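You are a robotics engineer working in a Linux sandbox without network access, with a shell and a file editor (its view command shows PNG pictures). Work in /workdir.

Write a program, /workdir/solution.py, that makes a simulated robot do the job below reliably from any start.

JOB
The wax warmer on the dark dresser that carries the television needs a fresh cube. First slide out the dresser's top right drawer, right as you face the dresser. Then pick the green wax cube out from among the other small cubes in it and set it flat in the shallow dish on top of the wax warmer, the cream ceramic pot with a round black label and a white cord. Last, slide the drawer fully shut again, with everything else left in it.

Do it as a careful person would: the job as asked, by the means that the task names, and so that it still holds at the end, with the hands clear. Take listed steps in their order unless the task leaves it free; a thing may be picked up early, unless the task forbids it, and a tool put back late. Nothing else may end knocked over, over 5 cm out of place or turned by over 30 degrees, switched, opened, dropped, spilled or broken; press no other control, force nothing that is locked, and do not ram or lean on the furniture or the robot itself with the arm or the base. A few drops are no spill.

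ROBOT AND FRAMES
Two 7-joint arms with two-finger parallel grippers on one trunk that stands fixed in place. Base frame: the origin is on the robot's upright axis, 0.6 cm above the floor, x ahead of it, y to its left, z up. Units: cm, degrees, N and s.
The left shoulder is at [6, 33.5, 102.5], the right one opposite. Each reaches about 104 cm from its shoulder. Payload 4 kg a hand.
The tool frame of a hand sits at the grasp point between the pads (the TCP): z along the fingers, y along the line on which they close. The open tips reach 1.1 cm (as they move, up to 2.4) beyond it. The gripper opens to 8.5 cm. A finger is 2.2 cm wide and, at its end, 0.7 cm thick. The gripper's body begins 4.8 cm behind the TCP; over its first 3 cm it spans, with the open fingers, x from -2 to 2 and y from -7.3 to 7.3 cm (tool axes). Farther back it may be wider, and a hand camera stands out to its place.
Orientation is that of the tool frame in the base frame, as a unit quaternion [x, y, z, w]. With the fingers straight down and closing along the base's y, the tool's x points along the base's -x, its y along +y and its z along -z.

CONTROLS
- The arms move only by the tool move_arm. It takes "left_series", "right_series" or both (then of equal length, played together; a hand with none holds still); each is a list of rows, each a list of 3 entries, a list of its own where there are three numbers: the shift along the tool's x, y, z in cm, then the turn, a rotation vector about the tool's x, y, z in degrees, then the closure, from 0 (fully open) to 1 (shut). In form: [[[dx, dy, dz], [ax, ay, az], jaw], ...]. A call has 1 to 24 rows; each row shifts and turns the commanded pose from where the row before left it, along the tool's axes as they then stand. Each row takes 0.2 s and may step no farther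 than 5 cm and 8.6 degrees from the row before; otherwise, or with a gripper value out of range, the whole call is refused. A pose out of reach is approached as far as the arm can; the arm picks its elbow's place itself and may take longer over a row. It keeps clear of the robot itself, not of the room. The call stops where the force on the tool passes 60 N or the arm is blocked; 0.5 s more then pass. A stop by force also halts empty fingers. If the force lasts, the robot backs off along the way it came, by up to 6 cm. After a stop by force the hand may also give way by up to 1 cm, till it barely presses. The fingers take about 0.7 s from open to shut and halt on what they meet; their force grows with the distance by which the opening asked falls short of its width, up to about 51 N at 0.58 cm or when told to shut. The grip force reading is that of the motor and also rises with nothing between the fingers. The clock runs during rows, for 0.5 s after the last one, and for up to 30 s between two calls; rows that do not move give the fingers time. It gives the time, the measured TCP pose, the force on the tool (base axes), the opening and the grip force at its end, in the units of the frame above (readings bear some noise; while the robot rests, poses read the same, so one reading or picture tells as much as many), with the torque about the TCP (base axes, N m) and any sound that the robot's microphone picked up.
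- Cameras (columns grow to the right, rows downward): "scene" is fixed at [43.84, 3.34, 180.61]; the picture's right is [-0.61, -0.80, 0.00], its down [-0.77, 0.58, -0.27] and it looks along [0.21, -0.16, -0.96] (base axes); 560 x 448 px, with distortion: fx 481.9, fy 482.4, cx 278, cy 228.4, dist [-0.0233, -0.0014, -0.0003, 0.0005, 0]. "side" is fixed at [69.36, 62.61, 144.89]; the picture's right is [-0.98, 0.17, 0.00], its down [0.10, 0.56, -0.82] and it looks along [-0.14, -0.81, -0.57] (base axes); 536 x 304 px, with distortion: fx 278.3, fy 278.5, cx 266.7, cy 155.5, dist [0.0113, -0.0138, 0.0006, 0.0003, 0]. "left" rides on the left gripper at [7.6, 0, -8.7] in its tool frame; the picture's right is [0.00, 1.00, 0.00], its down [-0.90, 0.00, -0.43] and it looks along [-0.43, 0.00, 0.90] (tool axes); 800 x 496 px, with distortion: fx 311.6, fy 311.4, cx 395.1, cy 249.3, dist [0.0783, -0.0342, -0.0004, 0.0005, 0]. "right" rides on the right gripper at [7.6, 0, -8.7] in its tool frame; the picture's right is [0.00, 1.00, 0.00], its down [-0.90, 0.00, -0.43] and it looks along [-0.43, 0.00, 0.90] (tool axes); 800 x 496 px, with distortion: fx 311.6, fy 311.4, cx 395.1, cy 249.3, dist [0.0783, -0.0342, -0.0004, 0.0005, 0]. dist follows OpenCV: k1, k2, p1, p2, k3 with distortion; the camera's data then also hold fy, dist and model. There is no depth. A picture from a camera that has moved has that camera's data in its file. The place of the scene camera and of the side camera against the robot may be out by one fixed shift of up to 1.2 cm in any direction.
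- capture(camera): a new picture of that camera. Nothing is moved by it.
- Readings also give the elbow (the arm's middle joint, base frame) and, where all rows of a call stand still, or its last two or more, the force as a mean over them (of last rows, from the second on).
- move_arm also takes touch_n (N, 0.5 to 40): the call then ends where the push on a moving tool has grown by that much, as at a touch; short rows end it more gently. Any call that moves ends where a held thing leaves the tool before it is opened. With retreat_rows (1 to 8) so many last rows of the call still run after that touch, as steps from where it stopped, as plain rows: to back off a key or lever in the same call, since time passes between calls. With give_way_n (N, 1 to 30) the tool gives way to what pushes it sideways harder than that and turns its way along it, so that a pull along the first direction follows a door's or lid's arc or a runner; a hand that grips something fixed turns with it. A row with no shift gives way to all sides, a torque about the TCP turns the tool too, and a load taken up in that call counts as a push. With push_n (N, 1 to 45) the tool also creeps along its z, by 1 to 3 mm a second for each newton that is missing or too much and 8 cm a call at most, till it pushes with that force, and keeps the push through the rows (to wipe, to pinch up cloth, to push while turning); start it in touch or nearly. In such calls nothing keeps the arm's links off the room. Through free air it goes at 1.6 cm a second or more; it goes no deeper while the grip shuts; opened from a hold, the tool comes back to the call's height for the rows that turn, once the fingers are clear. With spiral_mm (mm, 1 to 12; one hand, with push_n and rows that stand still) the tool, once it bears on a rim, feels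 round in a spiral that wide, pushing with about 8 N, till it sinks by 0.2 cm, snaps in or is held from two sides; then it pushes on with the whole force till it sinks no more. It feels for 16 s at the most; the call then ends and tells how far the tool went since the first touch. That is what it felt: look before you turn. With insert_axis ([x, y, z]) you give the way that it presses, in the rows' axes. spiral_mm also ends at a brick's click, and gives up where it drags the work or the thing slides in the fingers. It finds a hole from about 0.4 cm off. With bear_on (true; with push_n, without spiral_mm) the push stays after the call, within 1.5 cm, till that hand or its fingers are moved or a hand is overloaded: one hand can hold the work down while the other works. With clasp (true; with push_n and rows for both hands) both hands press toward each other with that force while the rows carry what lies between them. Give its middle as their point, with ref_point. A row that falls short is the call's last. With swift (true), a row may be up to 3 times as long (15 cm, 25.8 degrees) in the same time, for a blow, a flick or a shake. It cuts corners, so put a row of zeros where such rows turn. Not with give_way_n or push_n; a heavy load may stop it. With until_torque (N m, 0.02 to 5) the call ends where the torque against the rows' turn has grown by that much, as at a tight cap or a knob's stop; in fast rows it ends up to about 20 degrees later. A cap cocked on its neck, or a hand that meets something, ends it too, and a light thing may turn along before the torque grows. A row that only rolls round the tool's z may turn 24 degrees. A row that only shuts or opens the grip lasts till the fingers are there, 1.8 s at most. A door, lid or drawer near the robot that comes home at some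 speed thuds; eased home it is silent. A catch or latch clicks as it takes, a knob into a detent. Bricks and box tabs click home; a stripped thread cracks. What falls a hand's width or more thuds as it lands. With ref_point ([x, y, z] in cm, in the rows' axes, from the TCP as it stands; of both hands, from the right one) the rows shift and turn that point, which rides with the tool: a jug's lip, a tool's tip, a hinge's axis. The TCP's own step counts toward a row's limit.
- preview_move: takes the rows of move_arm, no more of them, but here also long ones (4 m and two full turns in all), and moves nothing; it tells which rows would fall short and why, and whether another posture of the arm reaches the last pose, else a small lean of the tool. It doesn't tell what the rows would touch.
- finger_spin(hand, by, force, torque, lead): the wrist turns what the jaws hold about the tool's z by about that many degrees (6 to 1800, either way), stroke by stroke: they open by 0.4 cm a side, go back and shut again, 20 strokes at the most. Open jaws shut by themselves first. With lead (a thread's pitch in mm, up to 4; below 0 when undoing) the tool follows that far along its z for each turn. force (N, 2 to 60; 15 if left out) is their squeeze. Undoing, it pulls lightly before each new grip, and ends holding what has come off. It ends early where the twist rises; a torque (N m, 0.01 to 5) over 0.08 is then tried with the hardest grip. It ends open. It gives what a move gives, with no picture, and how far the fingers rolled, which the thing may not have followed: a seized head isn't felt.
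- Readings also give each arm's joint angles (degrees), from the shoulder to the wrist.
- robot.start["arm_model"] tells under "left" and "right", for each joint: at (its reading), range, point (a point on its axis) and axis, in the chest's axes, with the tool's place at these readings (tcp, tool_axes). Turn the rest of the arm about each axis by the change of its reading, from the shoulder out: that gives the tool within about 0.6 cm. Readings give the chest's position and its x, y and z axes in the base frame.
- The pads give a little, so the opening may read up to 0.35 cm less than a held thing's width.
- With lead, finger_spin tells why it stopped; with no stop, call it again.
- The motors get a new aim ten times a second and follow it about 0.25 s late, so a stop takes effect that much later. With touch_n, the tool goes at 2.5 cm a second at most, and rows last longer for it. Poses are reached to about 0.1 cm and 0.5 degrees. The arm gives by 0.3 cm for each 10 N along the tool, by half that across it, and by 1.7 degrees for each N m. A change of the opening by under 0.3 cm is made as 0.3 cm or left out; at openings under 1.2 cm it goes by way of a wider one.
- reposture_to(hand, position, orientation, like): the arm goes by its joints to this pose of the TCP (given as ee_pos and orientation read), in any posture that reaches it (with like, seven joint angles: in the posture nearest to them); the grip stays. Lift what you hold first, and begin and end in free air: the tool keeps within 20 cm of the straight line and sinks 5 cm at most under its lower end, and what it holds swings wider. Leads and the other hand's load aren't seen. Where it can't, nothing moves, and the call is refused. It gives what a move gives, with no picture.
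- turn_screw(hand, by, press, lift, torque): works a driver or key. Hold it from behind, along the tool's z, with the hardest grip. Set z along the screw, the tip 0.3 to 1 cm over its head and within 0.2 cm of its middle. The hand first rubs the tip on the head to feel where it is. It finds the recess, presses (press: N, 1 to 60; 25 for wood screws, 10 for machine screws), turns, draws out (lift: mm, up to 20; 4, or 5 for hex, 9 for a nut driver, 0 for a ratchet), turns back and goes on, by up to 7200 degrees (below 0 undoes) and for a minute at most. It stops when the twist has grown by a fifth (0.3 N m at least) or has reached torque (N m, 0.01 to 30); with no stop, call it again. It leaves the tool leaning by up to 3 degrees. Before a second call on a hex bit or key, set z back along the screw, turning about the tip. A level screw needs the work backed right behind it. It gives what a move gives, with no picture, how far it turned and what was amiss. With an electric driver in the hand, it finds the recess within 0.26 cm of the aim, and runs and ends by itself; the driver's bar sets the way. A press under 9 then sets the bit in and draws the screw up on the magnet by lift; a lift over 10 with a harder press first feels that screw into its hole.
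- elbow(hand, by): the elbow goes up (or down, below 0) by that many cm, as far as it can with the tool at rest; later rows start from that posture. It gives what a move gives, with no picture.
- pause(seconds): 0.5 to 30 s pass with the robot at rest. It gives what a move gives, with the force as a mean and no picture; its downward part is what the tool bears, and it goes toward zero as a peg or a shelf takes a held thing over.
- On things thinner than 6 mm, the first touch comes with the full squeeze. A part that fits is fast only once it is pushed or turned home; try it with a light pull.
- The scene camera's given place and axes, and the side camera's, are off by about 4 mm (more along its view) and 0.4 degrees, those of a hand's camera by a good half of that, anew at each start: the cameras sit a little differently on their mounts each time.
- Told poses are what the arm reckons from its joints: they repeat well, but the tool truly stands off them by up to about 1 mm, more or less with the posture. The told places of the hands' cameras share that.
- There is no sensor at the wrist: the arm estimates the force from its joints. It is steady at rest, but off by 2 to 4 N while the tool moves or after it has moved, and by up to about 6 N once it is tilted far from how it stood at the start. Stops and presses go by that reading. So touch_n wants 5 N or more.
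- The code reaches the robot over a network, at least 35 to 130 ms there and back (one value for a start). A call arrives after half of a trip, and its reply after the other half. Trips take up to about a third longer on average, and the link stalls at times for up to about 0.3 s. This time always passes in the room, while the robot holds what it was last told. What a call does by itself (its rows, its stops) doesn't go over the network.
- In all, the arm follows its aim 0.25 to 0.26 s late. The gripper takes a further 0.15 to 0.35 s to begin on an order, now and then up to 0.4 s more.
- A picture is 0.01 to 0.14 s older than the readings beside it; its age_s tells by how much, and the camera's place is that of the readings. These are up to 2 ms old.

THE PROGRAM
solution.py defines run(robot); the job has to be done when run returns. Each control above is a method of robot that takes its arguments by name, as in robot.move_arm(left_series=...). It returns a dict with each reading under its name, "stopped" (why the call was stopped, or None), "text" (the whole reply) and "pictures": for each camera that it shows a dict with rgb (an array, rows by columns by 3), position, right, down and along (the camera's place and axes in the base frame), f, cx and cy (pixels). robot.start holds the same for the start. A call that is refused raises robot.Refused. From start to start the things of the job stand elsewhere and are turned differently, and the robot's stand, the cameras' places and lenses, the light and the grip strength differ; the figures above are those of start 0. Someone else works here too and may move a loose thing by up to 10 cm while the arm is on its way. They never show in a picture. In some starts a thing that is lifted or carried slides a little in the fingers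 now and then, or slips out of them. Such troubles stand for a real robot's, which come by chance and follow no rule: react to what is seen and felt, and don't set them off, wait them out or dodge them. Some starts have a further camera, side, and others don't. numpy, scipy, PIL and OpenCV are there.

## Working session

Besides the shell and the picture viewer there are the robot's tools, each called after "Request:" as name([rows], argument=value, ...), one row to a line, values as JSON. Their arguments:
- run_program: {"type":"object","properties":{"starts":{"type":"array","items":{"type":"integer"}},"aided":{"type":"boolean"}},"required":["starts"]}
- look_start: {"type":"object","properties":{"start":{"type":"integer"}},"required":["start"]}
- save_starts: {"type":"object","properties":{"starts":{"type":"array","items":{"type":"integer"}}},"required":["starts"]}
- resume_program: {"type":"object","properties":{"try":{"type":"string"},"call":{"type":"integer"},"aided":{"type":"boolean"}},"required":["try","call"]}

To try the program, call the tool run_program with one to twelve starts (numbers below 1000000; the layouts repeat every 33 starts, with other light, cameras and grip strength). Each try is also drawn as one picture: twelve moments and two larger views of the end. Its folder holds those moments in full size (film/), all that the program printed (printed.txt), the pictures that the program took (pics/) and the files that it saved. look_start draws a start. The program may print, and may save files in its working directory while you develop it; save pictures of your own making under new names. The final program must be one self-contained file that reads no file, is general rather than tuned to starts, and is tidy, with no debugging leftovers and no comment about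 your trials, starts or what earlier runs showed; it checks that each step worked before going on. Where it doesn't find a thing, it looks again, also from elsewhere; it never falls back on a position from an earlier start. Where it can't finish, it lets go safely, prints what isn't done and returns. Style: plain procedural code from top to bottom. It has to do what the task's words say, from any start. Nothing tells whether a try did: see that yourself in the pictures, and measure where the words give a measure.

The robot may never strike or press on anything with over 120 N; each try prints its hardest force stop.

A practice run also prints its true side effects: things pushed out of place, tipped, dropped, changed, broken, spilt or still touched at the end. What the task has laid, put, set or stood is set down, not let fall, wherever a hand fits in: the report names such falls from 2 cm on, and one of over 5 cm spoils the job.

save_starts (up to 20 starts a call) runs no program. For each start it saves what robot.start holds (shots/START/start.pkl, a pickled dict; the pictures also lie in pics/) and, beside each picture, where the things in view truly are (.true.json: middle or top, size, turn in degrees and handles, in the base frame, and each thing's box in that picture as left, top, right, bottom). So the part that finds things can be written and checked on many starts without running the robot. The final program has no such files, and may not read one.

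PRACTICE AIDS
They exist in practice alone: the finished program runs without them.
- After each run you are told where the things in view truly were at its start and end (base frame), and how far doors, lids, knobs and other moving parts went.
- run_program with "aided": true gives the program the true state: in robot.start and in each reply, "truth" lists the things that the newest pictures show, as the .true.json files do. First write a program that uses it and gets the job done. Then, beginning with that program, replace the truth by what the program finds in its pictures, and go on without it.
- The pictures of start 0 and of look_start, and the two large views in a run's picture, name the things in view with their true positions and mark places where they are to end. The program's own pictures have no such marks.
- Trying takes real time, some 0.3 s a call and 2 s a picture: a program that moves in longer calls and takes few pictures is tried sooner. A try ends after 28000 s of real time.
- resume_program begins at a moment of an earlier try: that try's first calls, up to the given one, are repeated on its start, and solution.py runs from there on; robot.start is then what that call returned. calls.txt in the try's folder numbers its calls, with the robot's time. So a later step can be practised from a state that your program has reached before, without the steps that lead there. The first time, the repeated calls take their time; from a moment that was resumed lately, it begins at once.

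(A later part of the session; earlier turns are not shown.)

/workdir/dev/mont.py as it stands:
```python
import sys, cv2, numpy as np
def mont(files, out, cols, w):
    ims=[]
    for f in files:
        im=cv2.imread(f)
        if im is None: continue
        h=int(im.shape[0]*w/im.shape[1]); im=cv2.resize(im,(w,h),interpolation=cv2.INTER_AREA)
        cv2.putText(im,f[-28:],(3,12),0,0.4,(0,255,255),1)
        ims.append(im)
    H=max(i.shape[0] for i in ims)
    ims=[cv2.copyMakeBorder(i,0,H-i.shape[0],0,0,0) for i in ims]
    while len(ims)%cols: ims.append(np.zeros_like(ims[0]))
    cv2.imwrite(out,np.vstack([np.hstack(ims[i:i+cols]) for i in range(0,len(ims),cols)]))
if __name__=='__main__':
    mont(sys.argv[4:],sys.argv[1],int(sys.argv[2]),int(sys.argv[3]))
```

View /tmp/a.png

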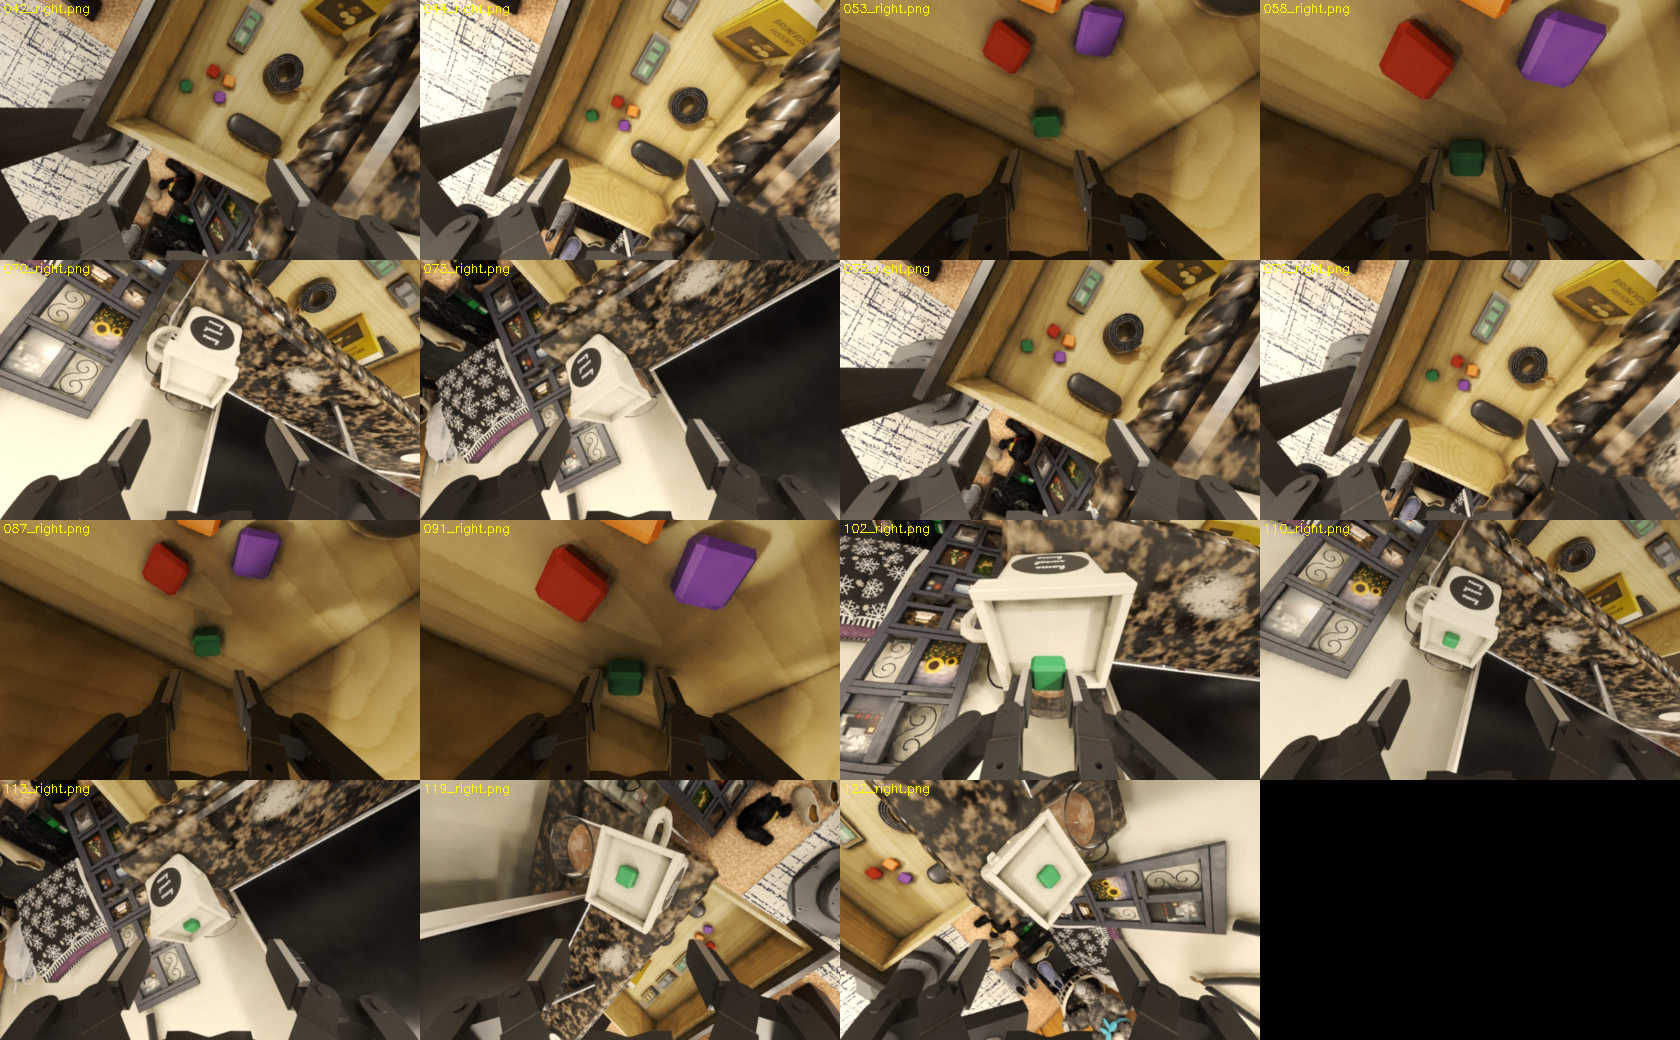

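Request:
run_program(starts=[76,77,78,79,80,81,82,83,84,85,86,87])

```text
start 76: the program ran to its end; ended at 204 s after 97 calls; force stops 0; side effects: none; picture: runs/028_start76/film.png
truly, at the start (base frame, cm): top right dresser drawer middle [77.8, 49.5, 65.4], slid to 0.0 (shut 0.0, open 28.9); wax warmer dish top [69.7, 19.4, 100.5], turned -83.0 degrees; wax warmer middle [70.0, 16.9, 95.4], turned -83.0 degrees; wax warmer switch middle [67.0, 24.7, 92.4], turned to -12.0 degrees (shut -12.0, open 12.0)
truly, at the end (base frame, cm): top right dresser drawer middle [77.8, 49.5, 65.4], slid to 0.01 (shut 0.0, open 28.9); wax cube middle [69.8, 19.2, 101.4], turned -60.0 degrees; wax warmer dish top [69.7, 19.4, 100.5], turned -83.0 degrees; trinket dish middle [72.2, 94.9, 89.3], turned -95.0 degrees
truly, parts that move: top right dresser drawer slides from 0 (shut) to 289 (open) mm: 0 at the start, 0 to 288.6 on the way, 0.1 at the end; wax warmer switch turns from -12 (shut) to 12 (open) degrees: -12 at the start, -12 to -12 on the way, -12 at the end; middle right dresser drawer slides from 0 (shut) to 289 (open) mm: 0 at the start, 0 to 0 on the way, 0 at the end; television power button slides from 0 (shut) to 2 (open) mm: -0 at the start, -0 to -0 on the way, -0 at the end
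The green cube lies in the dish.
The drawer is shut.

start 77: the program ran to its end; ended at 191 s after 93 calls; force stops 0; side effects: none; picture: runs/028_start77/film.png
truly, at the start (base frame, cm): top right dresser drawer middle [86.2, -5.6, 66.7], slid to 4.01 (shut 0.0, open 28.9); wax cube middle [76.3, -18.6, 61.2], turned -20.0 degrees; wax warmer dish top [63.2, -26.1, 101.9], turned -124.0 degrees; wax warmer middle [61.9, -28.2, 96.7], turned -124.0 degrees; wax warmer switch middle [64.7, -20.3, 93.7], turned to -12.0 degrees (shut -12.0, open 12.0)
truly, at the end (base frame, cm): top right dresser drawer middle [89.0, -8.5, 66.7], slid to -0.0 (shut 0.0, open 28.9); wax cube middle [62.7, -26.2, 102.8], turned -20.0 degrees; wax warmer dish top [63.2, -26.1, 101.9], turned -124.0 degrees; trinket dish middle [114.3, 29.6, 90.6], turned -136.0 degrees; wax warmer middle [61.9, -28.2, 96.7], turned -124.0 degrees; wax warmer switch middle [64.7, -20.3, 93.7], turned to -12.0 degrees (shut -12.0, open 12.0)
truly, parts that move: top right dresser drawer slides from 0 (shut) to 289 (open) mm: 40.1 at the start, -0 to 287.4 on the way, -0 at the end; wax warmer switch turns from -12 (shut) to 12 (open) degrees: -12 at the start, -12 to -12 on the way, -12 at the end; television power button slides from 0 (shut) to 2 (open) mm: -0 at the start, -0 to -0 on the way, -0 at the end; middle right dresser drawer slides from 0 (shut) to 289 (open) mm: 0 at the start, 0 to 0 on the way, 0 at the end
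The green cube lies in the dish.
The drawer is shut.

start 78: the program ran to its end; ended at 183 s after 91 calls; force stops 0; side effects: none; picture: runs/028_start78/film.png
truly, at the start (base frame, cm): top right dresser drawer middle [95.1, -1.0, 65.2], slid to 0.0 (shut 0.0, open 28.9); wax warmer dish top [71.1, -21.0, 100.3], turned -118.0 degrees; wax warmer middle [69.9, -23.2, 95.2], turned -118.0 degrees; wax warmer switch middle [72.0, -15.1, 92.2], turned to -12.0 degrees (shut -12.0, open 12.0)
truly, at the end (base frame, cm): top right dresser drawer middle [95.1, -1.0, 65.2], slid to 0.0 (shut 0.0, open 28.9); wax cube middle [71.2, -21.2, 101.2], turned 70.0 degrees; wax warmer dish top [71.1, -21.0, 100.3], turned -118.0 degrees
truly, parts that move: top right dresser drawer slides from 0 (shut) to 289 (open) mm: 0 at the start, 0 to 287.7 on the way, 0 at the end; wax warmer switch turns from -12 (shut) to 12 (open) degrees: -12 at the start, -12 to -12 on the way, -12 at the end; middle right dresser drawer slides from 0 (shut) to 289 (open) mm: 0 at the start, 0 to 0 on the way, 0 at the end; television power button slides from 0 (shut) to 2 (open) mm: -0 at the start, -0 to -0 on the way, -0 at the end
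The green cube lies in the dish.
The drawer is shut.

start 79: the program ran to its end; ended at 197 s after 92 calls; force stops 0; side effects: none; picture: runs/028_start79/film.png
truly, at the start (base frame, cm): top right dresser drawer middle [88.2, -10.4, 66.7], slid to 0.0 (shut 0.0, open 28.9); wax warmer dish top [61.6, -26.9, 101.9], turned -126.0 degrees; wax warmer middle [60.2, -28.9, 96.7], turned -126.0 degrees; wax warmer switch middle [63.3, -21.2, 93.7], turned to -12.0 degrees (shut -12.0, open 12.0)
truly, at the end (base frame, cm): top right dresser drawer middle [88.2, -10.4, 66.7], slid to -0.0 (shut 0.0, open 28.9); wax cube middle [61.2, -26.7, 102.8], turned -40.0 degrees; wax warmer dish top [61.6, -26.9, 101.9], turned -126.0 degrees; wax warmer middle [60.2, -28.9, 96.7], turned -126.0 degrees; wax warmer switch middle [63.3, -21.2, 93.7], turned to -12.0 degrees (shut -12.0, open 12.0)
truly, parts that move: top right dresser drawer slides from 0 (shut) to 289 (open) mm: 0 at the start, 0 to 288.6 on the way, -0 at the end; wax warmer switch turns from -12 (shut) to 12 (open) degrees: -12 at the start, -12 to -12 on the way, -12 at the end; television power button slides from 0 (shut) to 2 (open) mm: -0 at the start, -0 to -0 on the way, -0 at the end; middle right dresser drawer slides from 0 (shut) to 289 (open) mm: 0 at the start, 0 to 0 on the way, 0 at the end
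The green cube lies in the dish.
The drawer is shut.

start 80: the program ran to its end; ended at 234 s after 117 calls; force stops 0; side effects: none; picture: runs/028_start80/film.png
truly, at the start (base frame, cm): top right dresser drawer middle [86.0, 0.7, 65.7], slid to 3.81 (shut 0.0, open 28.9); wax cube middle [64.8, -10.7, 60.1], turned -117.0 degrees; wax warmer dish top [63.3, -20.2, 100.9], turned -122.0 degrees; wax warmer middle [62.0, -22.3, 95.7], turned -122.0 degrees; wax warmer switch middle [64.7, -14.4, 92.7], turned to -12.0 degrees (shut -12.0, open 12.0); jar candle middle [74.4, -27.5, 94.5], turned -134.0 degrees
truly, at the end (base frame, cm): top right dresser drawer middle [88.7, -2.0, 65.7], slid to -0.0 (shut 0.0, open 28.9); wax cube middle [63.3, -20.3, 101.7], turned -170.0 degrees; wax warmer dish top [63.3, -20.2, 100.9], turned -122.0 degrees; cased model car middle [95.5, 5.0, 61.6], turned -134.0 degrees; cased model car middle [104.6, 14.3, 61.6], turned -134.0 degrees; trinket dish middle [113.1, 36.7, 89.6], turned -134.0 degrees; wax warmer middle [62.0, -22.3, 95.7], turned -122.0 degrees
truly, parts that move: top right dresser drawer slides from 0 (shut) to 289 (open) mm: 38.1 at the start, -0 to 288.6 on the way, -0 at the end; wax warmer switch turns from -12 (shut) to 12 (open) degrees: -12 at the start, -12 to -12 on the way, -12 at the end; middle right dresser drawer slides from 0 (shut) to 289 (open) mm: 0 at the start, 0 to 0 on the way, 0 at the end; television power button slides from 0 (shut) to 2 (open) mm: -0 at the start, -0 to -0 on the way, -0 at the end
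Looking again: the cube slipped out
The green cube lies in the dish.
The drawer is shut.

start 81: the program ran to its end; ended at 234 s after 115 calls; force stops 0; side effects: none; picture: runs/028_start81/film.png
truly, at the start (base frame, cm): top right dresser drawer middle [90.5, -16.7, 65.1], slid to 0.0 (shut 0.0, open 28.9); wax warmer dish top [63.8, -33.0, 100.3], turned -126.0 degrees; wax warmer middle [62.4, -35.0, 95.1], turned -126.0 degrees; wax warmer switch middle [65.6, -27.3, 92.1], turned to -12.0 degrees (shut -12.0, open 12.0); television power button middle [76.5, -33.8, 99.3], slid to -0.0 (shut 0.0, open 0.2)
truly, at the end (base frame, cm): top right dresser drawer middle [90.5, -16.7, 65.1], slid to -0.0 (shut 0.0, open 28.9); wax cube middle [63.9, -33.0, 101.2], turned 50.0 degrees; wax warmer dish top [63.8, -33.0, 100.3], turned -126.0 degrees; wax warmer middle [62.4, -35.0, 95.1], turned -126.0 degrees; wax warmer switch middle [65.6, -27.3, 92.1], turned to -12.0 degrees (shut -12.0, open 12.0)
truly, parts that move: top right dresser drawer slides from 0 (shut) to 289 (open) mm: 0 at the start, 0 to 288.6 on the way, -0 at the end; wax warmer switch turns from -12 (shut) to 12 (open) degrees: -12 at the start, -12 to -12 on the way, -12 at the end; television power button slides from 0 (shut) to 2 (open) mm: -0 at the start, -0 to -0 on the way, -0 at the end; middle right dresser drawer slides from 0 (shut) to 289 (open) mm: 0 at the start, 0 to 0 on the way, 0 at the end
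Looking again: the cube slipped out
The green cube lies in the dish.
The drawer is shut.

start 82: the program ran to its end; ended at 202 s after 94 calls; force stops 0; side effects: none; picture: runs/028_start82/film.png
truly, at the start (base frame, cm): top right dresser drawer middle [86.0, 0.8, 66.0], slid to 5.58 (shut 0.0, open 28.9); wax warmer dish top [65.1, -21.7, 101.1], turned -121.0 degrees; wax warmer middle [63.8, -23.9, 96.0], turned -121.0 degrees; television power button middle [77.8, -21.4, 100.1], slid to -0.0 (shut 0.0, open 0.2); jar candle middle [76.3, -28.8, 94.8], turned -133.0 degrees
truly, at the end (base frame, cm): top right dresser drawer middle [90.0, -3.0, 66.0], slid to -0.0 (shut 0.0, open 28.9); wax cube middle [65.6, -21.8, 102.1], turned 70.0 degrees; wax warmer dish top [65.1, -21.7, 101.1], turned -121.0 degrees; trinket dish middle [113.6, 36.2, 89.9], turned -133.0 degrees; wax warmer middle [63.8, -23.9, 96.0], turned -121.0 degrees
truly, parts that move: top right dresser drawer slides from 0 (shut) to 289 (open) mm: 55.8 at the start, -0 to 288.6 on the way, -0 at the end; television power button slides from 0 (shut) to 2 (open) mm: -0 at the start, -0 to -0 on the way, -0 at the end; middle right dresser drawer slides from 0 (shut) to 289 (open) mm: 0 at the start, 0 to 0 on the way, 0 at the end; wax warmer switch turns from -12 (shut) to 12 (open) degrees: -12 at the start, -12 to -12 on the way, -12 at the end
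The green cube lies in the dish.
The drawer is shut.

start 83: the program ran to its end; ended at 192 s after 91 calls; force stops 0; side effects: none; picture: runs/028_start83/film.png
truly, at the start (base frame, cm): top right dresser drawer middle [84.4, -4.1, 66.6], slid to 3.56 (shut 0.0, open 28.9); wax cube middle [63.8, -17.4, 61.1], turned -44.0 degrees; wax warmer dish top [60.6, -23.7, 101.8], turned -125.0 degrees; wax warmer middle [59.2, -25.7, 96.6], turned -125.0 degrees; wax warmer switch middle [62.2, -17.9, 93.6], turned to -12.0 degrees (shut -12.0, open 12.0)
truly, at the end (base frame, cm): top right dresser drawer middle [86.8, -6.7, 66.6], slid to -0.0 (shut 0.0, open 28.9); wax cube middle [60.5, -24.3, 102.7], turned -100.0 degrees; wax warmer dish top [60.6, -23.7, 101.8], turned -125.0 degrees; trinket dish middle [113.0, 30.9, 90.6], turned -137.0 degrees
truly, parts that move: top right dresser drawer slides from 0 (shut) to 289 (open) mm: 35.6 at the start, 0 to 288.6 on the way, -0 at the end; wax warmer switch turns from -12 (shut) to 12 (open) degrees: -12 at the start, -12 to -12 on the way, -12 at the end; middle right dresser drawer slides from 0 (shut) to 289 (open) mm: 0 at the start, 0 to 0 on the way, 0 at the end; television power button slides from 0 (shut) to 2 (open) mm: -0 at the start, -0 to -0 on the way, -0 at the end
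The green cube lies in the dish.
The drawer is shut.

start 84: the program ran to its end; ended at 183 s after 92 calls; force stops 0; side effects: none; picture: runs/028_start84/film.png
truly, at the start (base frame, cm): top right dresser drawer middle [93.0, -7.1, 65.6], slid to 0.0 (shut 0.0, open 28.9); wax warmer dish top [66.5, -23.7, 100.8], turned -126.0 degrees; wax warmer middle [65.1, -25.8, 95.6], turned -126.0 degrees; wax warmer switch middle [68.2, -18.0, 92.6], turned to -12.0 degrees (shut -12.0, open 12.0); jar candle middle [77.1, -31.7, 94.1], turned -138.0 degrees
truly, at the end (base frame, cm): top right dresser drawer middle [93.0, -7.1, 65.6], slid to -0.0 (shut 0.0, open 28.9); wax cube middle [67.0, -24.3, 101.7], turned 140.0 degrees; wax warmer dish top [66.5, -23.7, 100.8], turned -126.0 degrees; trinket dish middle [119.7, 30.0, 89.5], turned -138.0 degrees; wax warmer middle [65.1, -25.8, 95.6], turned -126.0 degrees
truly, parts that move: top right dresser drawer slides from 0 (shut) to 289 (open) mm: 0 at the start, 0 to 288.6 on the way, -0 at the end; wax warmer switch turns from -12 (shut) to 12 (open) degrees: -12 at the start, -12 to -12 on the way, -12 at the end; middle right dresser drawer slides from 0 (shut) to 289 (open) mm: 0 at the start, 0 to 0 on the way, 0 at the end; television power button slides from 0 (shut) to 2 (open) mm: -0 at the start, -0 to -0 on the way, -0 at the end
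The green cube lies in the dish.
The drawer is shut.

start 85: the program ran to its end; ended at 230 s after 100 calls; force stops 0; side effects: none; picture: runs/028_start85/film.png
truly, at the start (base frame, cm): top right dresser drawer middle [89.1, -1.0, 66.8], slid to 0.0 (shut 0.0, open 28.9); wax warmer dish top [63.8, -19.3, 102.0], turned -122.0 degrees; wax warmer middle [62.4, -21.4, 96.8], turned -122.0 degrees; wax warmer switch middle [65.1, -13.4, 93.8], turned to -12.0 degrees (shut -12.0, open 12.0); jar candle middle [74.8, -26.5, 95.7], turned -134.0 degrees
truly, at the end (base frame, cm): top right dresser drawer middle [89.1, -1.0, 66.8], slid to -0.0 (shut 0.0, open 28.9); wax cube middle [64.3, -20.2, 102.9], turned -40.0 degrees; wax warmer dish top [63.8, -19.3, 102.0], turned -122.0 degrees; wax warmer middle [62.4, -21.4, 96.8], turned -122.0 degrees
truly, parts that move: top right dresser drawer slides from 0 (shut) to 289 (open) mm: 0 at the start, 0 to 288.6 on the way, -0 at the end; wax warmer switch turns from -12 (shut) to 12 (open) degrees: -12 at the start, -12 to -12 on the way, -12 at the end; middle right dresser drawer slides from 0 (shut) to 289 (open) mm: 0 at the start, 0 to 0 on the way, 0 at the end; television power button slides from 0 (shut) to 2 (open) mm: -0 at the start, -0 to -0 on the way, -0 at the end
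The green cube lies in the dish.
The drawer is shut.

start 86: the program ran to its end; ended at 193 s after 92 calls; force stops 0; side effects: none; picture: runs/028_start86/film.png
truly, at the start (base frame, cm): top right dresser drawer middle [88.3, -6.3, 66.3], slid to 4.23 (shut 0.0, open 28.9); wax cube middle [81.1, -13.7, 60.9], turned 142.0 degrees; wax warmer dish top [64.0, -25.2, 101.5], turned -128.0 degrees; wax warmer middle [62.5, -27.1, 96.3], turned -128.0 degrees; wax warmer switch middle [65.9, -19.5, 93.3], turned to -12.0 degrees (shut -12.0, open 12.0); jar candle middle [74.3, -33.5, 95.0], turned -140.0 degrees
truly, at the end (base frame, cm): top right dresser drawer middle [91.1, -9.5, 66.3], slid to -0.0 (shut 0.0, open 28.9); wax cube middle [63.5, -25.0, 102.5], turned 140.0 degrees; wax warmer dish top [64.0, -25.2, 101.5], turned -128.0 degrees; trinket dish middle [119.1, 26.6, 90.3], turned -140.0 degrees; wax warmer middle [62.5, -27.1, 96.3], turned -128.0 degrees
truly, parts that move: top right dresser drawer slides from 0 (shut) to 289 (open) mm: 42.3 at the start, -0 to 288.6 on the way, -0 at the end; wax warmer switch turns from -12 (shut) to 12 (open) degrees: -12 at the start, -12 to -12 on the way, -12 at the end; middle right dresser drawer slides from 0 (shut) to 289 (open) mm: 0 at the start, 0 to 0 on the way, 0 at the end; television power button slides from 0 (shut) to 2 (open) mm: -0 at the start, -0 to -0 on the way, -0 at the end
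The green cube lies in the dish.
The drawer is shut.

start 87: the program ran to its end; ended at 190 s after 93 calls; force stops 0; side effects: none; picture: runs/028_start87/film.png
truly, at the start (base frame, cm): top right dresser drawer middle [86.7, 9.4, 66.7], slid to 4.26 (shut 0.0, open 28.9); wax cube middle [68.5, -11.4, 61.2], turned -72.0 degrees; wax warmer dish top [66.2, -13.6, 101.9], turned -117.0 degrees; wax warmer middle [65.1, -15.8, 96.7], turned -117.0 degrees; wax warmer switch middle [67.0, -7.7, 93.7], turned to -12.0 degrees (shut -12.0, open 12.0)
truly, at the end (base frame, cm): top right dresser drawer middle [90.0, 6.7, 66.7], slid to -0.0 (shut 0.0, open 28.9); wax cube middle [66.4, -13.8, 102.8], turned -20.0 degrees; wax warmer dish top [66.2, -13.6, 101.9], turned -117.0 degrees; trinket dish middle [111.0, 47.3, 90.5], turned -129.0 degrees
truly, parts that move: top right dresser drawer slides from 0 (shut) to 289 (open) mm: 42.6 at the start, -0 to 288.6 on the way, -0 at the end; wax warmer switch turns from -12 (shut) to 12 (open) degrees: -12 at the start, -12 to -12 on the way, -12 at the end; middle right dresser drawer slides from 0 (shut) to 289 (open) mm: 0 at the start, 0 to 0 on the way, 0 at the end; television power button slides from 0 (shut) to 2 (open) mm: -0 at the start, -0 to -0 on the way, -0 at the end
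The green cube lies in the dish.
The drawer is shut.
```

Request:
run_program(starts=[26,27,28,29,30,31,32])

```text
start 26: the program ran to its end; ended at 203 s after 94 calls; force stops 0; side effects: none; picture: runs/029_start26/film.png
truly, at the start (base frame, cm): top right dresser drawer middle [91.2, -17.9, 66.1], slid to 0.0 (shut 0.0, open 28.9); wax warmer dish top [64.0, -33.2, 101.3], turned -128.0 degrees; wax warmer middle [62.5, -35.2, 96.1], turned -128.0 degrees; wax warmer switch middle [66.0, -27.6, 93.1], turned to -12.0 degrees (shut -12.0, open 12.0)
truly, at the end (base frame, cm): top right dresser drawer middle [91.2, -17.9, 66.1], slid to -0.0 (shut 0.0, open 28.9); wax cube middle [64.1, -33.4, 102.2], turned -116.0 degrees; wax warmer dish top [64.0, -33.2, 101.3], turned -128.0 degrees; wax warmer middle [62.5, -35.2, 96.1], turned -128.0 degrees; wax warmer switch middle [66.0, -27.6, 93.1], turned to -12.0 degrees (shut -12.0, open 12.0)
truly, parts that move: top right dresser drawer slides from 0 (shut) to 289 (open) mm: 0 at the start, 0 to 288.6 on the way, -0 at the end; wax warmer switch turns from -12 (shut) to 12 (open) degrees: -12 at the start, -12 to -12 on the way, -12 at the end; television power button slides from 0 (shut) to 2 (open) mm: -0 at the start, -0 to -0 on the way, -0 at the end; middle right dresser drawer slides from 0 (shut) to 289 (open) mm: 0 at the start, 0 to 0 on the way, 0 at the end
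The green cube lies in the dish.
The drawer is shut.

start 27: the program ran to its end; ended at 178 s after 90 calls; force stops 0; side effects: none; picture: runs/029_start27/film.png
truly, at the start (base frame, cm): top right dresser drawer middle [91.5, 5.3, 65.4], slid to 0.0 (shut 0.0, open 28.9); wax warmer dish top [68.1, -15.4, 100.5], turned -116.0 degrees; wax warmer middle [67.0, -17.6, 95.4], turned -116.0 degrees; wax warmer switch middle [68.8, -9.4, 92.4], turned to -12.0 degrees (shut -12.0, open 12.0)
truly, at the end (base frame, cm): top right dresser drawer middle [91.5, 5.3, 65.4], slid to -0.0 (shut 0.0, open 28.9); wax cube middle [68.4, -15.3, 101.5], turned 160.0 degrees; wax warmer dish top [68.1, -15.4, 100.5], turned -116.0 degrees; trinket dish middle [111.9, 46.3, 89.3], turned -128.0 degrees
truly, parts that move: top right dresser drawer slides from 0 (shut) to 289 (open) mm: 0 at the start, 0 to 287.7 on the way, -0 at the end; wax warmer switch turns from -12 (shut) to 12 (open) degrees: -12 at the start, -12 to -12 on the way, -12 at the end; middle right dresser drawer slides from 0 (shut) to 289 (open) mm: 0 at the start, 0 to 0 on the way, 0 at the end; television power button slides from 0 (shut) to 2 (open) mm: -0 at the start, -0 to -0 on the way, -0 at the end
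The green cube lies in the dish.
The drawer is shut.

start 28: the program ran to its end; ended at 232 s after 103 calls; force stops 0; side effects: none; picture: runs/029_start28/film.png
truly, at the start (base frame, cm): top right dresser drawer middle [85.9, -3.6, 66.7], slid to 3.33 (shut 0.0, open 28.9); wax warmer dish top [62.0, -23.1, 101.8], turned -125.0 degrees; wax warmer middle [60.6, -25.1, 96.7], turned -125.0 degrees; wax warmer switch middle [63.6, -17.3, 93.7], turned to -12.0 degrees (shut -12.0, open 12.0)
truly, at the end (base frame, cm): top right dresser drawer middle [88.2, -6.1, 66.7], slid to -0.0 (shut 0.0, open 28.9); wax cube middle [62.2, -23.2, 102.7], turned -40.0 degrees; wax warmer dish top [62.0, -23.1, 101.8], turned -125.0 degrees; trinket dish middle [114.4, 31.4, 90.6], turned -137.0 degrees
truly, parts that move: top right dresser drawer slides from 0 (shut) to 289 (open) mm: 33.3 at the start, -0 to 288.6 on the way, -0 at the end; wax warmer switch turns from -12 (shut) to 12 (open) degrees: -12 at the start, -12 to -12 on the way, -12 at the end; middle right dresser drawer slides from 0 (shut) to 289 (open) mm: 0 at the start, 0 to 0 on the way, 0 at the end; television power button slides from 0 (shut) to 2 (open) mm: -0 at the start, -0 to -0 on the way, -0 at the end
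The green cube lies in the dish.
The drawer is shut.

start 29: the program ran to its end; ended at 188 s after 92 calls; force stops 0; side effects: none; picture: runs/029_start29/film.png
truly, at the start (base frame, cm): top right dresser drawer middle [89.1, 1.7, 66.5], slid to 3.15 (shut 0.0, open 28.9); wax cube middle [80.5, -13.1, 60.9], turned -101.0 degrees; wax warmer dish top [66.4, -19.2, 101.6], turned -121.0 degrees; wax warmer middle [65.1, -21.3, 96.5], turned -121.0 degrees; wax warmer switch middle [67.6, -13.3, 93.5], turned to -12.0 degrees (shut -12.0, open 12.0)
truly, at the end (base frame, cm): top right dresser drawer middle [91.4, -0.4, 66.5], slid to 0.0 (shut 0.0, open 28.9); wax cube middle [66.4, -19.5, 102.5], turned -110.0 degrees; wax warmer dish top [66.4, -19.2, 101.6], turned -121.0 degrees; trinket dish middle [114.9, 38.8, 90.4], turned -133.0 degrees
truly, parts that move: top right dresser drawer slides from 0 (shut) to 289 (open) mm: 31.5 at the start, 0 to 288.6 on the way, 0 at the end; wax warmer switch turns from -12 (shut) to 12 (open) degrees: -12 at the start, -12 to -12 on the way, -12 at the end; middle right dresser drawer slides from 0 (shut) to 289 (open) mm: 0 at the start, 0 to 0 on the way, 0 at the end; television power button slides from 0 (shut) to 2 (open) mm: -0 at the start, -0 to -0 on the way, -0 at the end
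The green cube lies in the dish.
The drawer is shut.

start 30: the program ran to its end; ended at 189 s after 92 calls; force stops 0; side effects: none; picture: runs/029_start30/film.png
truly, at the start (base frame, cm): top right dresser drawer middle [87.3, -5.4, 65.9], slid to 4.39 (shut 0.0, open 28.9); wax cube middle [73.4, -22.1, 60.3], turned -128.0 degrees; wax warmer dish top [63.4, -24.8, 101.0], turned -127.0 degrees; wax warmer middle [61.9, -26.8, 95.9], turned -127.0 degrees; wax warmer switch middle [65.2, -19.1, 92.9], turned to -12.0 degrees (shut -12.0, open 12.0); jar candle middle [73.8, -32.9, 94.4], turned -139.0 degrees
truly, at the end (base frame, cm): top right dresser drawer middle [90.2, -8.7, 65.9], slid to -0.0 (shut 0.0, open 28.9); wax cube middle [63.5, -24.9, 101.9], turned -130.0 degrees; wax warmer dish top [63.4, -24.8, 101.0], turned -127.0 degrees; trinket dish middle [117.6, 27.9, 89.8], turned -139.0 degrees; wax warmer middle [61.9, -26.8, 95.9], turned -127.0 degrees
truly, parts that move: top right dresser drawer slides from 0 (shut) to 289 (open) mm: 43.9 at the start, -0 to 288.5 on the way, -0 at the end; wax warmer switch turns from -12 (shut) to 12 (open) degrees: -12 at the start, -12 to -12 on the way, -12 at the end; middle right dresser drawer slides from 0 (shut) to 289 (open) mm: 0 at the start, 0 to 0 on the way, 0 at the end; television power button slides from 0 (shut) to 2 (open) mm: -0 at the start, -0 to -0 on the way, -0 at the end
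The green cube lies in the dish.
The drawer is shut.

start 31: the program ran to its end; ended at 193 s after 91 calls; force stops 0; side effects: none; picture: runs/029_start31/film.png
truly, at the start (base frame, cm): top right dresser drawer middle [90.7, -2.7, 66.6], slid to 0.0 (shut 0.0, open 28.9); wax warmer dish top [65.4, -21.1, 101.7], turned -122.0 degrees; wax warmer middle [64.1, -23.2, 96.6], turned -122.0 degrees; wax warmer switch middle [66.7, -15.2, 93.6], turned to -12.0 degrees (shut -12.0, open 12.0)
truly, at the end (base frame, cm): top right dresser drawer middle [90.7, -2.7, 66.6], slid to 0.0 (shut 0.0, open 28.9); wax cube middle [65.3, -21.5, 102.6], turned -130.0 degrees; wax warmer dish top [65.4, -21.1, 101.7], turned -122.0 degrees; trinket dish middle [114.7, 36.2, 90.4], turned -134.0 degrees; wax warmer middle [64.1, -23.2, 96.6], turned -122.0 degrees
truly, parts that move: top right dresser drawer slides from 0 (shut) to 289 (open) mm: 0 at the start, 0 to 288.6 on the way, 0 at the end; wax warmer switch turns from -12 (shut) to 12 (open) degrees: -12 at the start, -12 to -12 on the way, -12 at the end; middle right dresser drawer slides from 0 (shut) to 289 (open) mm: 0 at the start, 0 to 0 on the way, 0 at the end; television power button slides from 0 (shut) to 2 (open) mm: -0 at the start, -0 to -0 on the way, -0 at the end
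The green cube lies in the dish.
The drawer is shut.

start 32: the program ran to its end; ended at 178 s after 90 calls; force stops 0; side effects: none; picture: runs/029_start32/film.png
truly, at the start (base frame, cm): top right dresser drawer middle [92.2, 1.3, 66.4], slid to 4.45 (shut 0.0, open 28.9); wax cube middle [85.8, -13.5, 60.9], turned 150.0 degrees; wax warmer dish top [70.8, -20.8, 101.6], turned -120.0 degrees; wax warmer middle [69.6, -23.0, 96.4], turned -120.0 degrees; wax warmer switch middle [71.9, -14.9, 93.4], turned to -12.0 degrees (shut -12.0, open 12.0)
truly, at the end (base frame, cm): top right dresser drawer middle [95.5, -1.6, 66.4], slid to 0.02 (shut 0.0, open 28.9); wax cube middle [70.8, -21.4, 102.5], turned 160.0 degrees; wax warmer dish top [70.8, -20.8, 101.6], turned -120.0 degrees; trinket dish middle [118.4, 37.9, 90.4], turned -132.0 degrees
truly, parts that move: top right dresser drawer slides from 0 (shut) to 289 (open) mm: 44.5 at the start, 0.2 to 288.6 on the way, 0.2 at the end; wax warmer switch turns from -12 (shut) to 12 (open) degrees: -12 at the start, -12 to -12 on the way, -12 at the end; middle right dresser drawer slides from 0 (shut) to 289 (open) mm: 0 at the start, 0 to 0 on the way, 0 at the end; television power button slides from 0 (shut) to 2 (open) mm: -0 at the start, -0 to -0 on the way, -0 at the end
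The green cube lies in the dish.
The drawer is shut.
```

Request:
run_program(starts=[88,89,4021,52807,731594])

```text
start 88: the program ran to its end; ended at 190 s after 93 calls; force stops 0; side effects: none; picture: runs/030_start88/film.png
truly, at the start (base frame, cm): top right dresser drawer middle [88.9, -10.6, 65.7], slid to 2.65 (shut 0.0, open 28.9); wax cube middle [71.0, -32.2, 60.1], turned -59.0 degrees; wax warmer dish top [64.0, -28.8, 100.8], turned -127.0 degrees; wax warmer middle [62.5, -30.8, 95.7], turned -127.0 degrees; wax warmer switch middle [65.7, -23.1, 92.7], turned to -12.0 degrees (shut -12.0, open 12.0)
truly, at the end (base frame, cm): top right dresser drawer middle [90.7, -12.6, 65.7], slid to -0.0 (shut 0.0, open 28.9); wax cube middle [64.2, -28.8, 101.7], turned -11.0 degrees; wax warmer dish top [64.0, -28.8, 100.8], turned -127.0 degrees; trinket dish middle [118.0, 24.1, 89.5], turned -139.0 degrees; wax warmer middle [62.5, -30.8, 95.7], turned -127.0 degrees; wax warmer switch middle [65.7, -23.1, 92.7], turned to -12.0 degrees (shut -12.0, open 12.0)
truly, parts that move: top right dresser drawer slides from 0 (shut) to 289 (open) mm: 26.5 at the start, -0 to 288.6 on the way, -0 at the end; wax warmer switch turns from -12 (shut) to 12 (open) degrees: -12 at the start, -12 to -12 on the way, -12 at the end; television power button slides from 0 (shut) to 2 (open) mm: -0 at the start, -0 to -0 on the way, -0 at the end; middle right dresser drawer slides from 0 (shut) to 289 (open) mm: 0 at the start, 0 to 0 on the way, 0 at the end
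The green cube lies in the dish.
The drawer is shut.

start 89: the program ran to its end; ended at 191 s after 91 calls; force stops 0; side effects: none; picture: runs/030_start89/film.png
truly, at the start (base frame, cm): top right dresser drawer middle [92.5, -13.6, 65.9], slid to 0.0 (shut 0.0, open 28.9); wax warmer dish top [65.5, -29.5, 101.0], turned -127.0 degrees; wax warmer middle [64.0, -31.4, 95.9], turned -127.0 degrees; wax warmer switch middle [67.4, -23.8, 92.9], turned to -12.0 degrees (shut -12.0, open 12.0); television power button middle [78.2, -30.5, 100.0], slid to -0.0 (shut 0.0, open 0.2); jar candle middle [75.9, -37.7, 94.5], turned -139.0 degrees
truly, at the end (base frame, cm): top right dresser drawer middle [92.5, -13.6, 65.9], slid to -0.0 (shut 0.0, open 28.9); wax cube middle [65.7, -29.7, 101.9], turned 140.0 degrees; wax warmer dish top [65.5, -29.5, 101.0], turned -127.0 degrees; wax warmer middle [64.0, -31.4, 95.9], turned -127.0 degrees
truly, parts that move: top right dresser drawer slides from 0 (shut) to 289 (open) mm: 0 at the start, 0 to 288.5 on the way, -0 at the end; wax warmer switch turns from -12 (shut) to 12 (open) degrees: -12 at the start, -12 to -12 on the way, -12 at the end; television power button slides from 0 (shut) to 2 (open) mm: -0 at the start, -0 to -0 on the way, -0 at the end; middle right dresser drawer slides from 0 (shut) to 289 (open) mm: 0 at the start, 0 to 0 on the way, 0 at the end
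The green cube lies in the dish.
The drawer is shut.

start 4021: the program ran to its end; ended at 235 s after 103 calls; force stops 0; side effects: none; picture: runs/030_start4021/film.png
truly, at the start (base frame, cm): top right dresser drawer middle [85.9, -3.6, 66.7], slid to 3.33 (shut 0.0, open 28.9); wax warmer dish top [62.0, -23.1, 101.8], turned -125.0 degrees; wax warmer middle [60.6, -25.1, 96.7], turned -125.0 degrees; wax warmer switch middle [63.6, -17.3, 93.7], turned to -12.0 degrees (shut -12.0, open 12.0); jar candle middle [72.7, -30.8, 95.5], turned -137.0 degrees
truly, at the end (base frame, cm): top right dresser drawer middle [88.2, -6.1, 66.7], slid to 0.0 (shut 0.0, open 28.9); wax cube middle [62.5, -24.0, 102.7], turned -39.0 degrees; wax warmer dish top [62.0, -23.1, 101.8], turned -125.0 degrees; trinket dish middle [114.4, 31.4, 90.6], turned -137.0 degrees
truly, parts that move: top right dresser drawer slides from 0 (shut) to 289 (open) mm: 33.3 at the start, 0 to 288.6 on the way, 0 at the end; wax warmer switch turns from -12 (shut) to 12 (open) degrees: -12 at the start, -12 to -12 on the way, -12 at the end; middle right dresser drawer slides from 0 (shut) to 289 (open) mm: 0 at the start, 0 to 0 on the way, 0 at the end; television power button slides from 0 (shut) to 2 (open) mm: -0 at the start, -0 to -0 on the way, -0 at the end
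The green cube lies in the dish.
The drawer is shut.

start 52807: the program ran to its end; ended at 185 s after 91 calls; force stops 0; side effects: none; picture: runs/030_start52807/film.png
truly, at the start (base frame, cm): top right dresser drawer middle [85.2, -11.5, 65.0], slid to 3.54 (shut 0.0, open 28.9); wax cube middle [66.8, -22.4, 59.5], turned -43.0 degrees; wax warmer dish top [60.4, -29.7, 100.1], turned -128.0 degrees; wax warmer middle [58.9, -31.7, 95.0], turned -128.0 degrees; wax warmer switch middle [62.3, -24.1, 92.0], turned to -12.0 degrees (shut -12.0, open 12.0)
truly, at the end (base frame, cm): top right dresser drawer middle [87.5, -14.2, 65.0], slid to -0.0 (shut 0.0, open 28.9); wax cube middle [60.4, -29.6, 101.1], turned -120.0 degrees; wax warmer dish top [60.4, -29.7, 100.1], turned -128.0 degrees; wax warmer middle [58.9, -31.7, 95.0], turned -128.0 degrees; trinket dish middle [115.8, 21.7, 88.9], turned -140.0 degrees; wax warmer switch middle [62.3, -24.1, 92.0], turned to -12.0 degrees (shut -12.0, open 12.0)
truly, parts that move: top right dresser drawer slides from 0 (shut) to 289 (open) mm: 35.4 at the start, -0 to 287.5 on the way, -0 at the end; wax warmer switch turns from -12 (shut) to 12 (open) degrees: -12 at the start, -12 to -12 on the way, -12 at the end; television power button slides from 0 (shut) to 2 (open) mm: -0 at the start, -0 to -0 on the way, -0 at the end; middle right dresser drawer slides from 0 (shut) to 289 (open) mm: 0 at the start, 0 to 0 on the way, 0 at the end
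The green cube lies in the dish.
The drawer is shut.

start 731594: the program ran to its end; ended at 188 s after 91 calls; force stops 0; side effects: none; picture: runs/030_start731594/film.png
truly, at the start (base frame, cm): top right dresser drawer middle [84.4, -4.1, 66.6], slid to 3.56 (shut 0.0, open 28.9); wax cube middle [63.8, -17.4, 61.1], turned -44.0 degrees; wax warmer dish top [60.6, -23.7, 101.8], turned -125.0 degrees; wax warmer middle [59.2, -25.7, 96.6], turned -125.0 degrees; wax warmer switch middle [62.2, -17.9, 93.6], turned to -12.0 degrees (shut -12.0, open 12.0); television power button middle [73.3, -24.2, 100.7], slid to -0.0 (shut 0.0, open 0.2); jar candle middle [71.3, -31.5, 95.1], turned -137.0 degrees
truly, at the end (base frame, cm): top right dresser drawer middle [86.8, -6.7, 66.6], slid to -0.0 (shut 0.0, open 28.9); wax cube middle [60.7, -24.0, 102.7], turned -100.0 degrees; wax warmer dish top [60.6, -23.7, 101.8], turned -125.0 degrees; cased model car middle [93.0, 5.3, 62.5], turned -137.0 degrees; cased model car middle [83.5, -3.6, 62.5], turned -137.0 degrees
truly, parts that move: top right dresser drawer slides from 0 (shut) to 289 (open) mm: 35.6 at the start, -0 to 288.6 on the way, -0 at the end; wax warmer switch turns from -12 (shut) to 12 (open) degrees: -12 at the start, -12 to -12 on the way, -12 at the end; television power button slides from 0 (shut) to 2 (open) mm: -0 at the start, -0 to -0 on the way, -0 at the end; middle right dresser drawer slides from 0 (shut) to 289 (open) mm: 0 at the start, 0 to 0 on the way, 0 at the end
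The green cube lies in the dish.
The drawer is shut.
```

```bash
cd /workdir; cmp solution.py dev/final.py && echo same; grep -n -i -E 'DBG|truth|open\(|imwrite|pickle|start [0-9]|trial' solution.py; grep -n 'print(' solution.py; fs=""; for d in runs/029_* runs/030_*; do fs="$fs $(ls $d/pics/*_right.png | tail -1)"; done; python3 dev/mont.py /tmp/a.png 4 420 $fs; grep -l "Looking again" runs/02[789]_*/printed.txt runs/030_*/printed.txt | xargs grep "Looking"
```

```text
same
1258:            print("Looking again:", failure)
1274:        print("Not done: opening the drawer, moving the cube and shutting the drawer;", trouble)
1281:        print("The green cube lies in the dish.")
1283:        print("Not done: setting the green cube in the dish;", trouble)
1289:        print("The drawer is shut.")
1291:        print("Not done: shutting the drawer;", trouble)
runs/027_start66/printed.txt:Looking again: the cube slipped out
runs/027_start67/printed.txt:Looking again: the cube wasn't gripped
runs/028_start80/printed.txt:Looking again: the cube slipped out
runs/028_start81/printed.txt:Looking again: the cube slipped out
```

View /tmp/a.png

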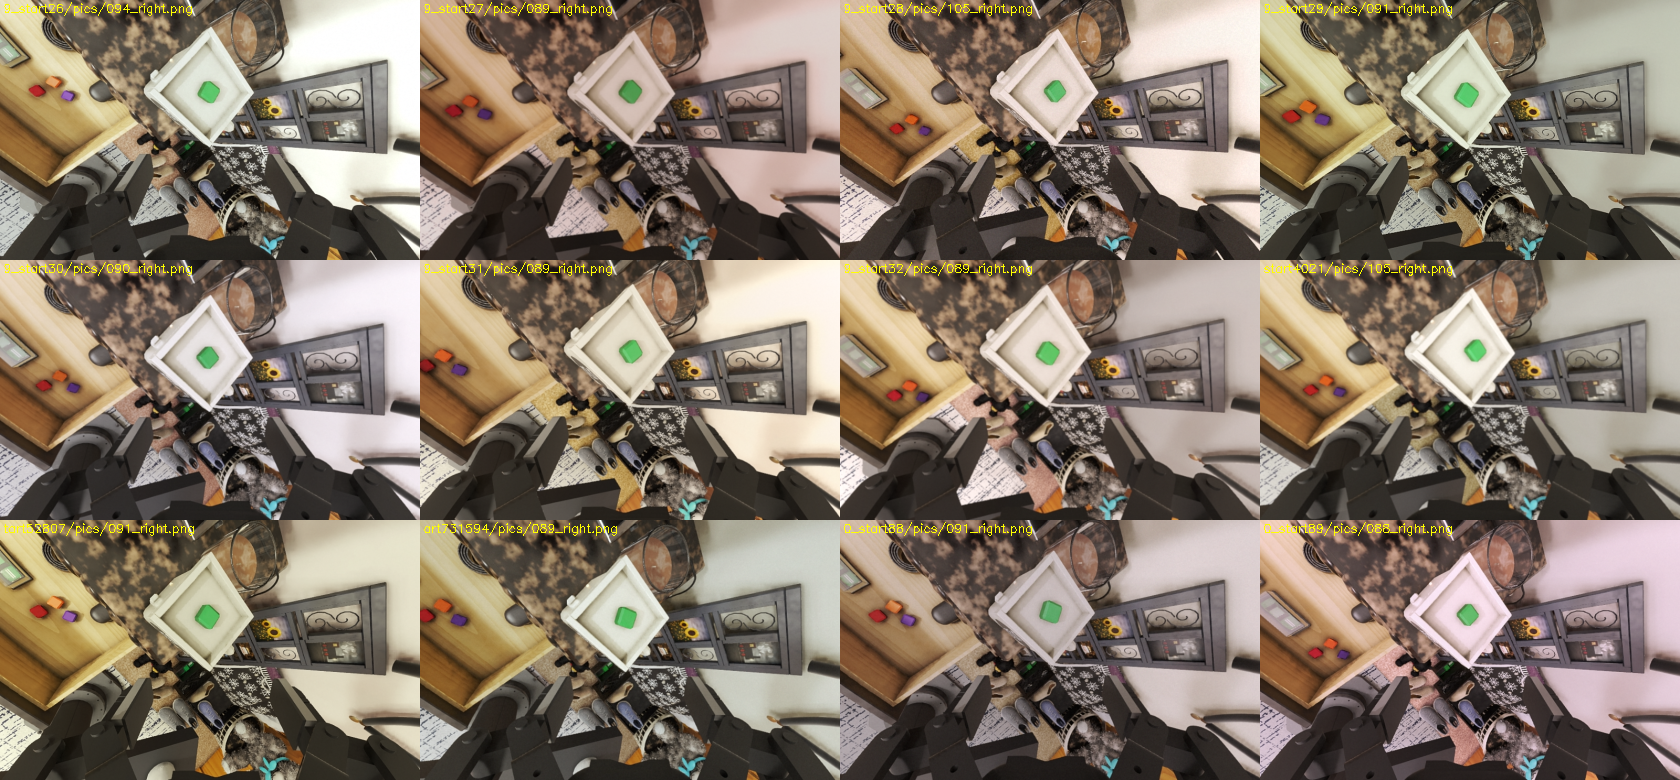

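View /workdir/runs/029_start28/film.png

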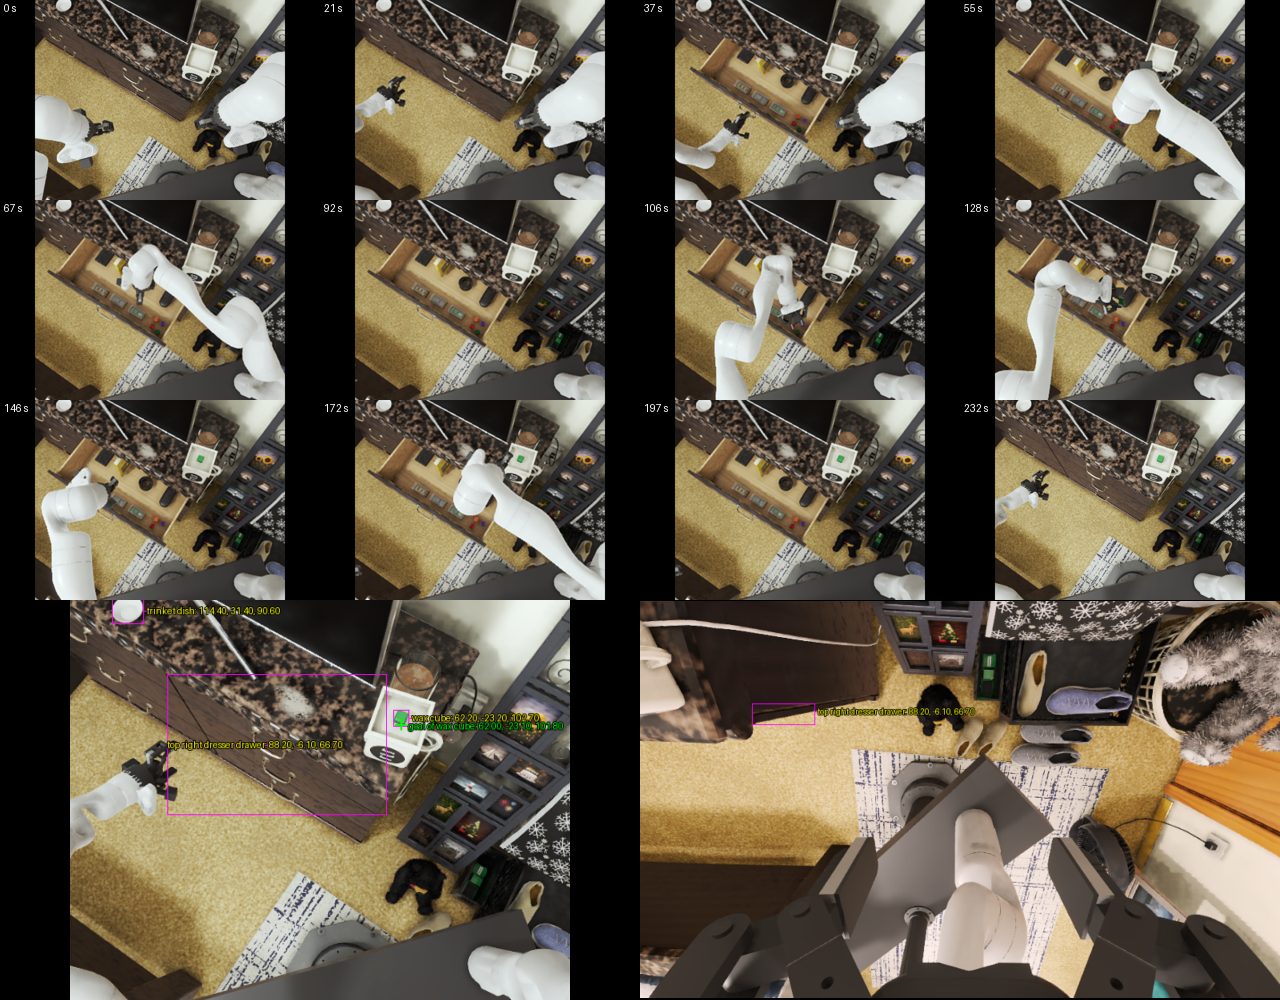

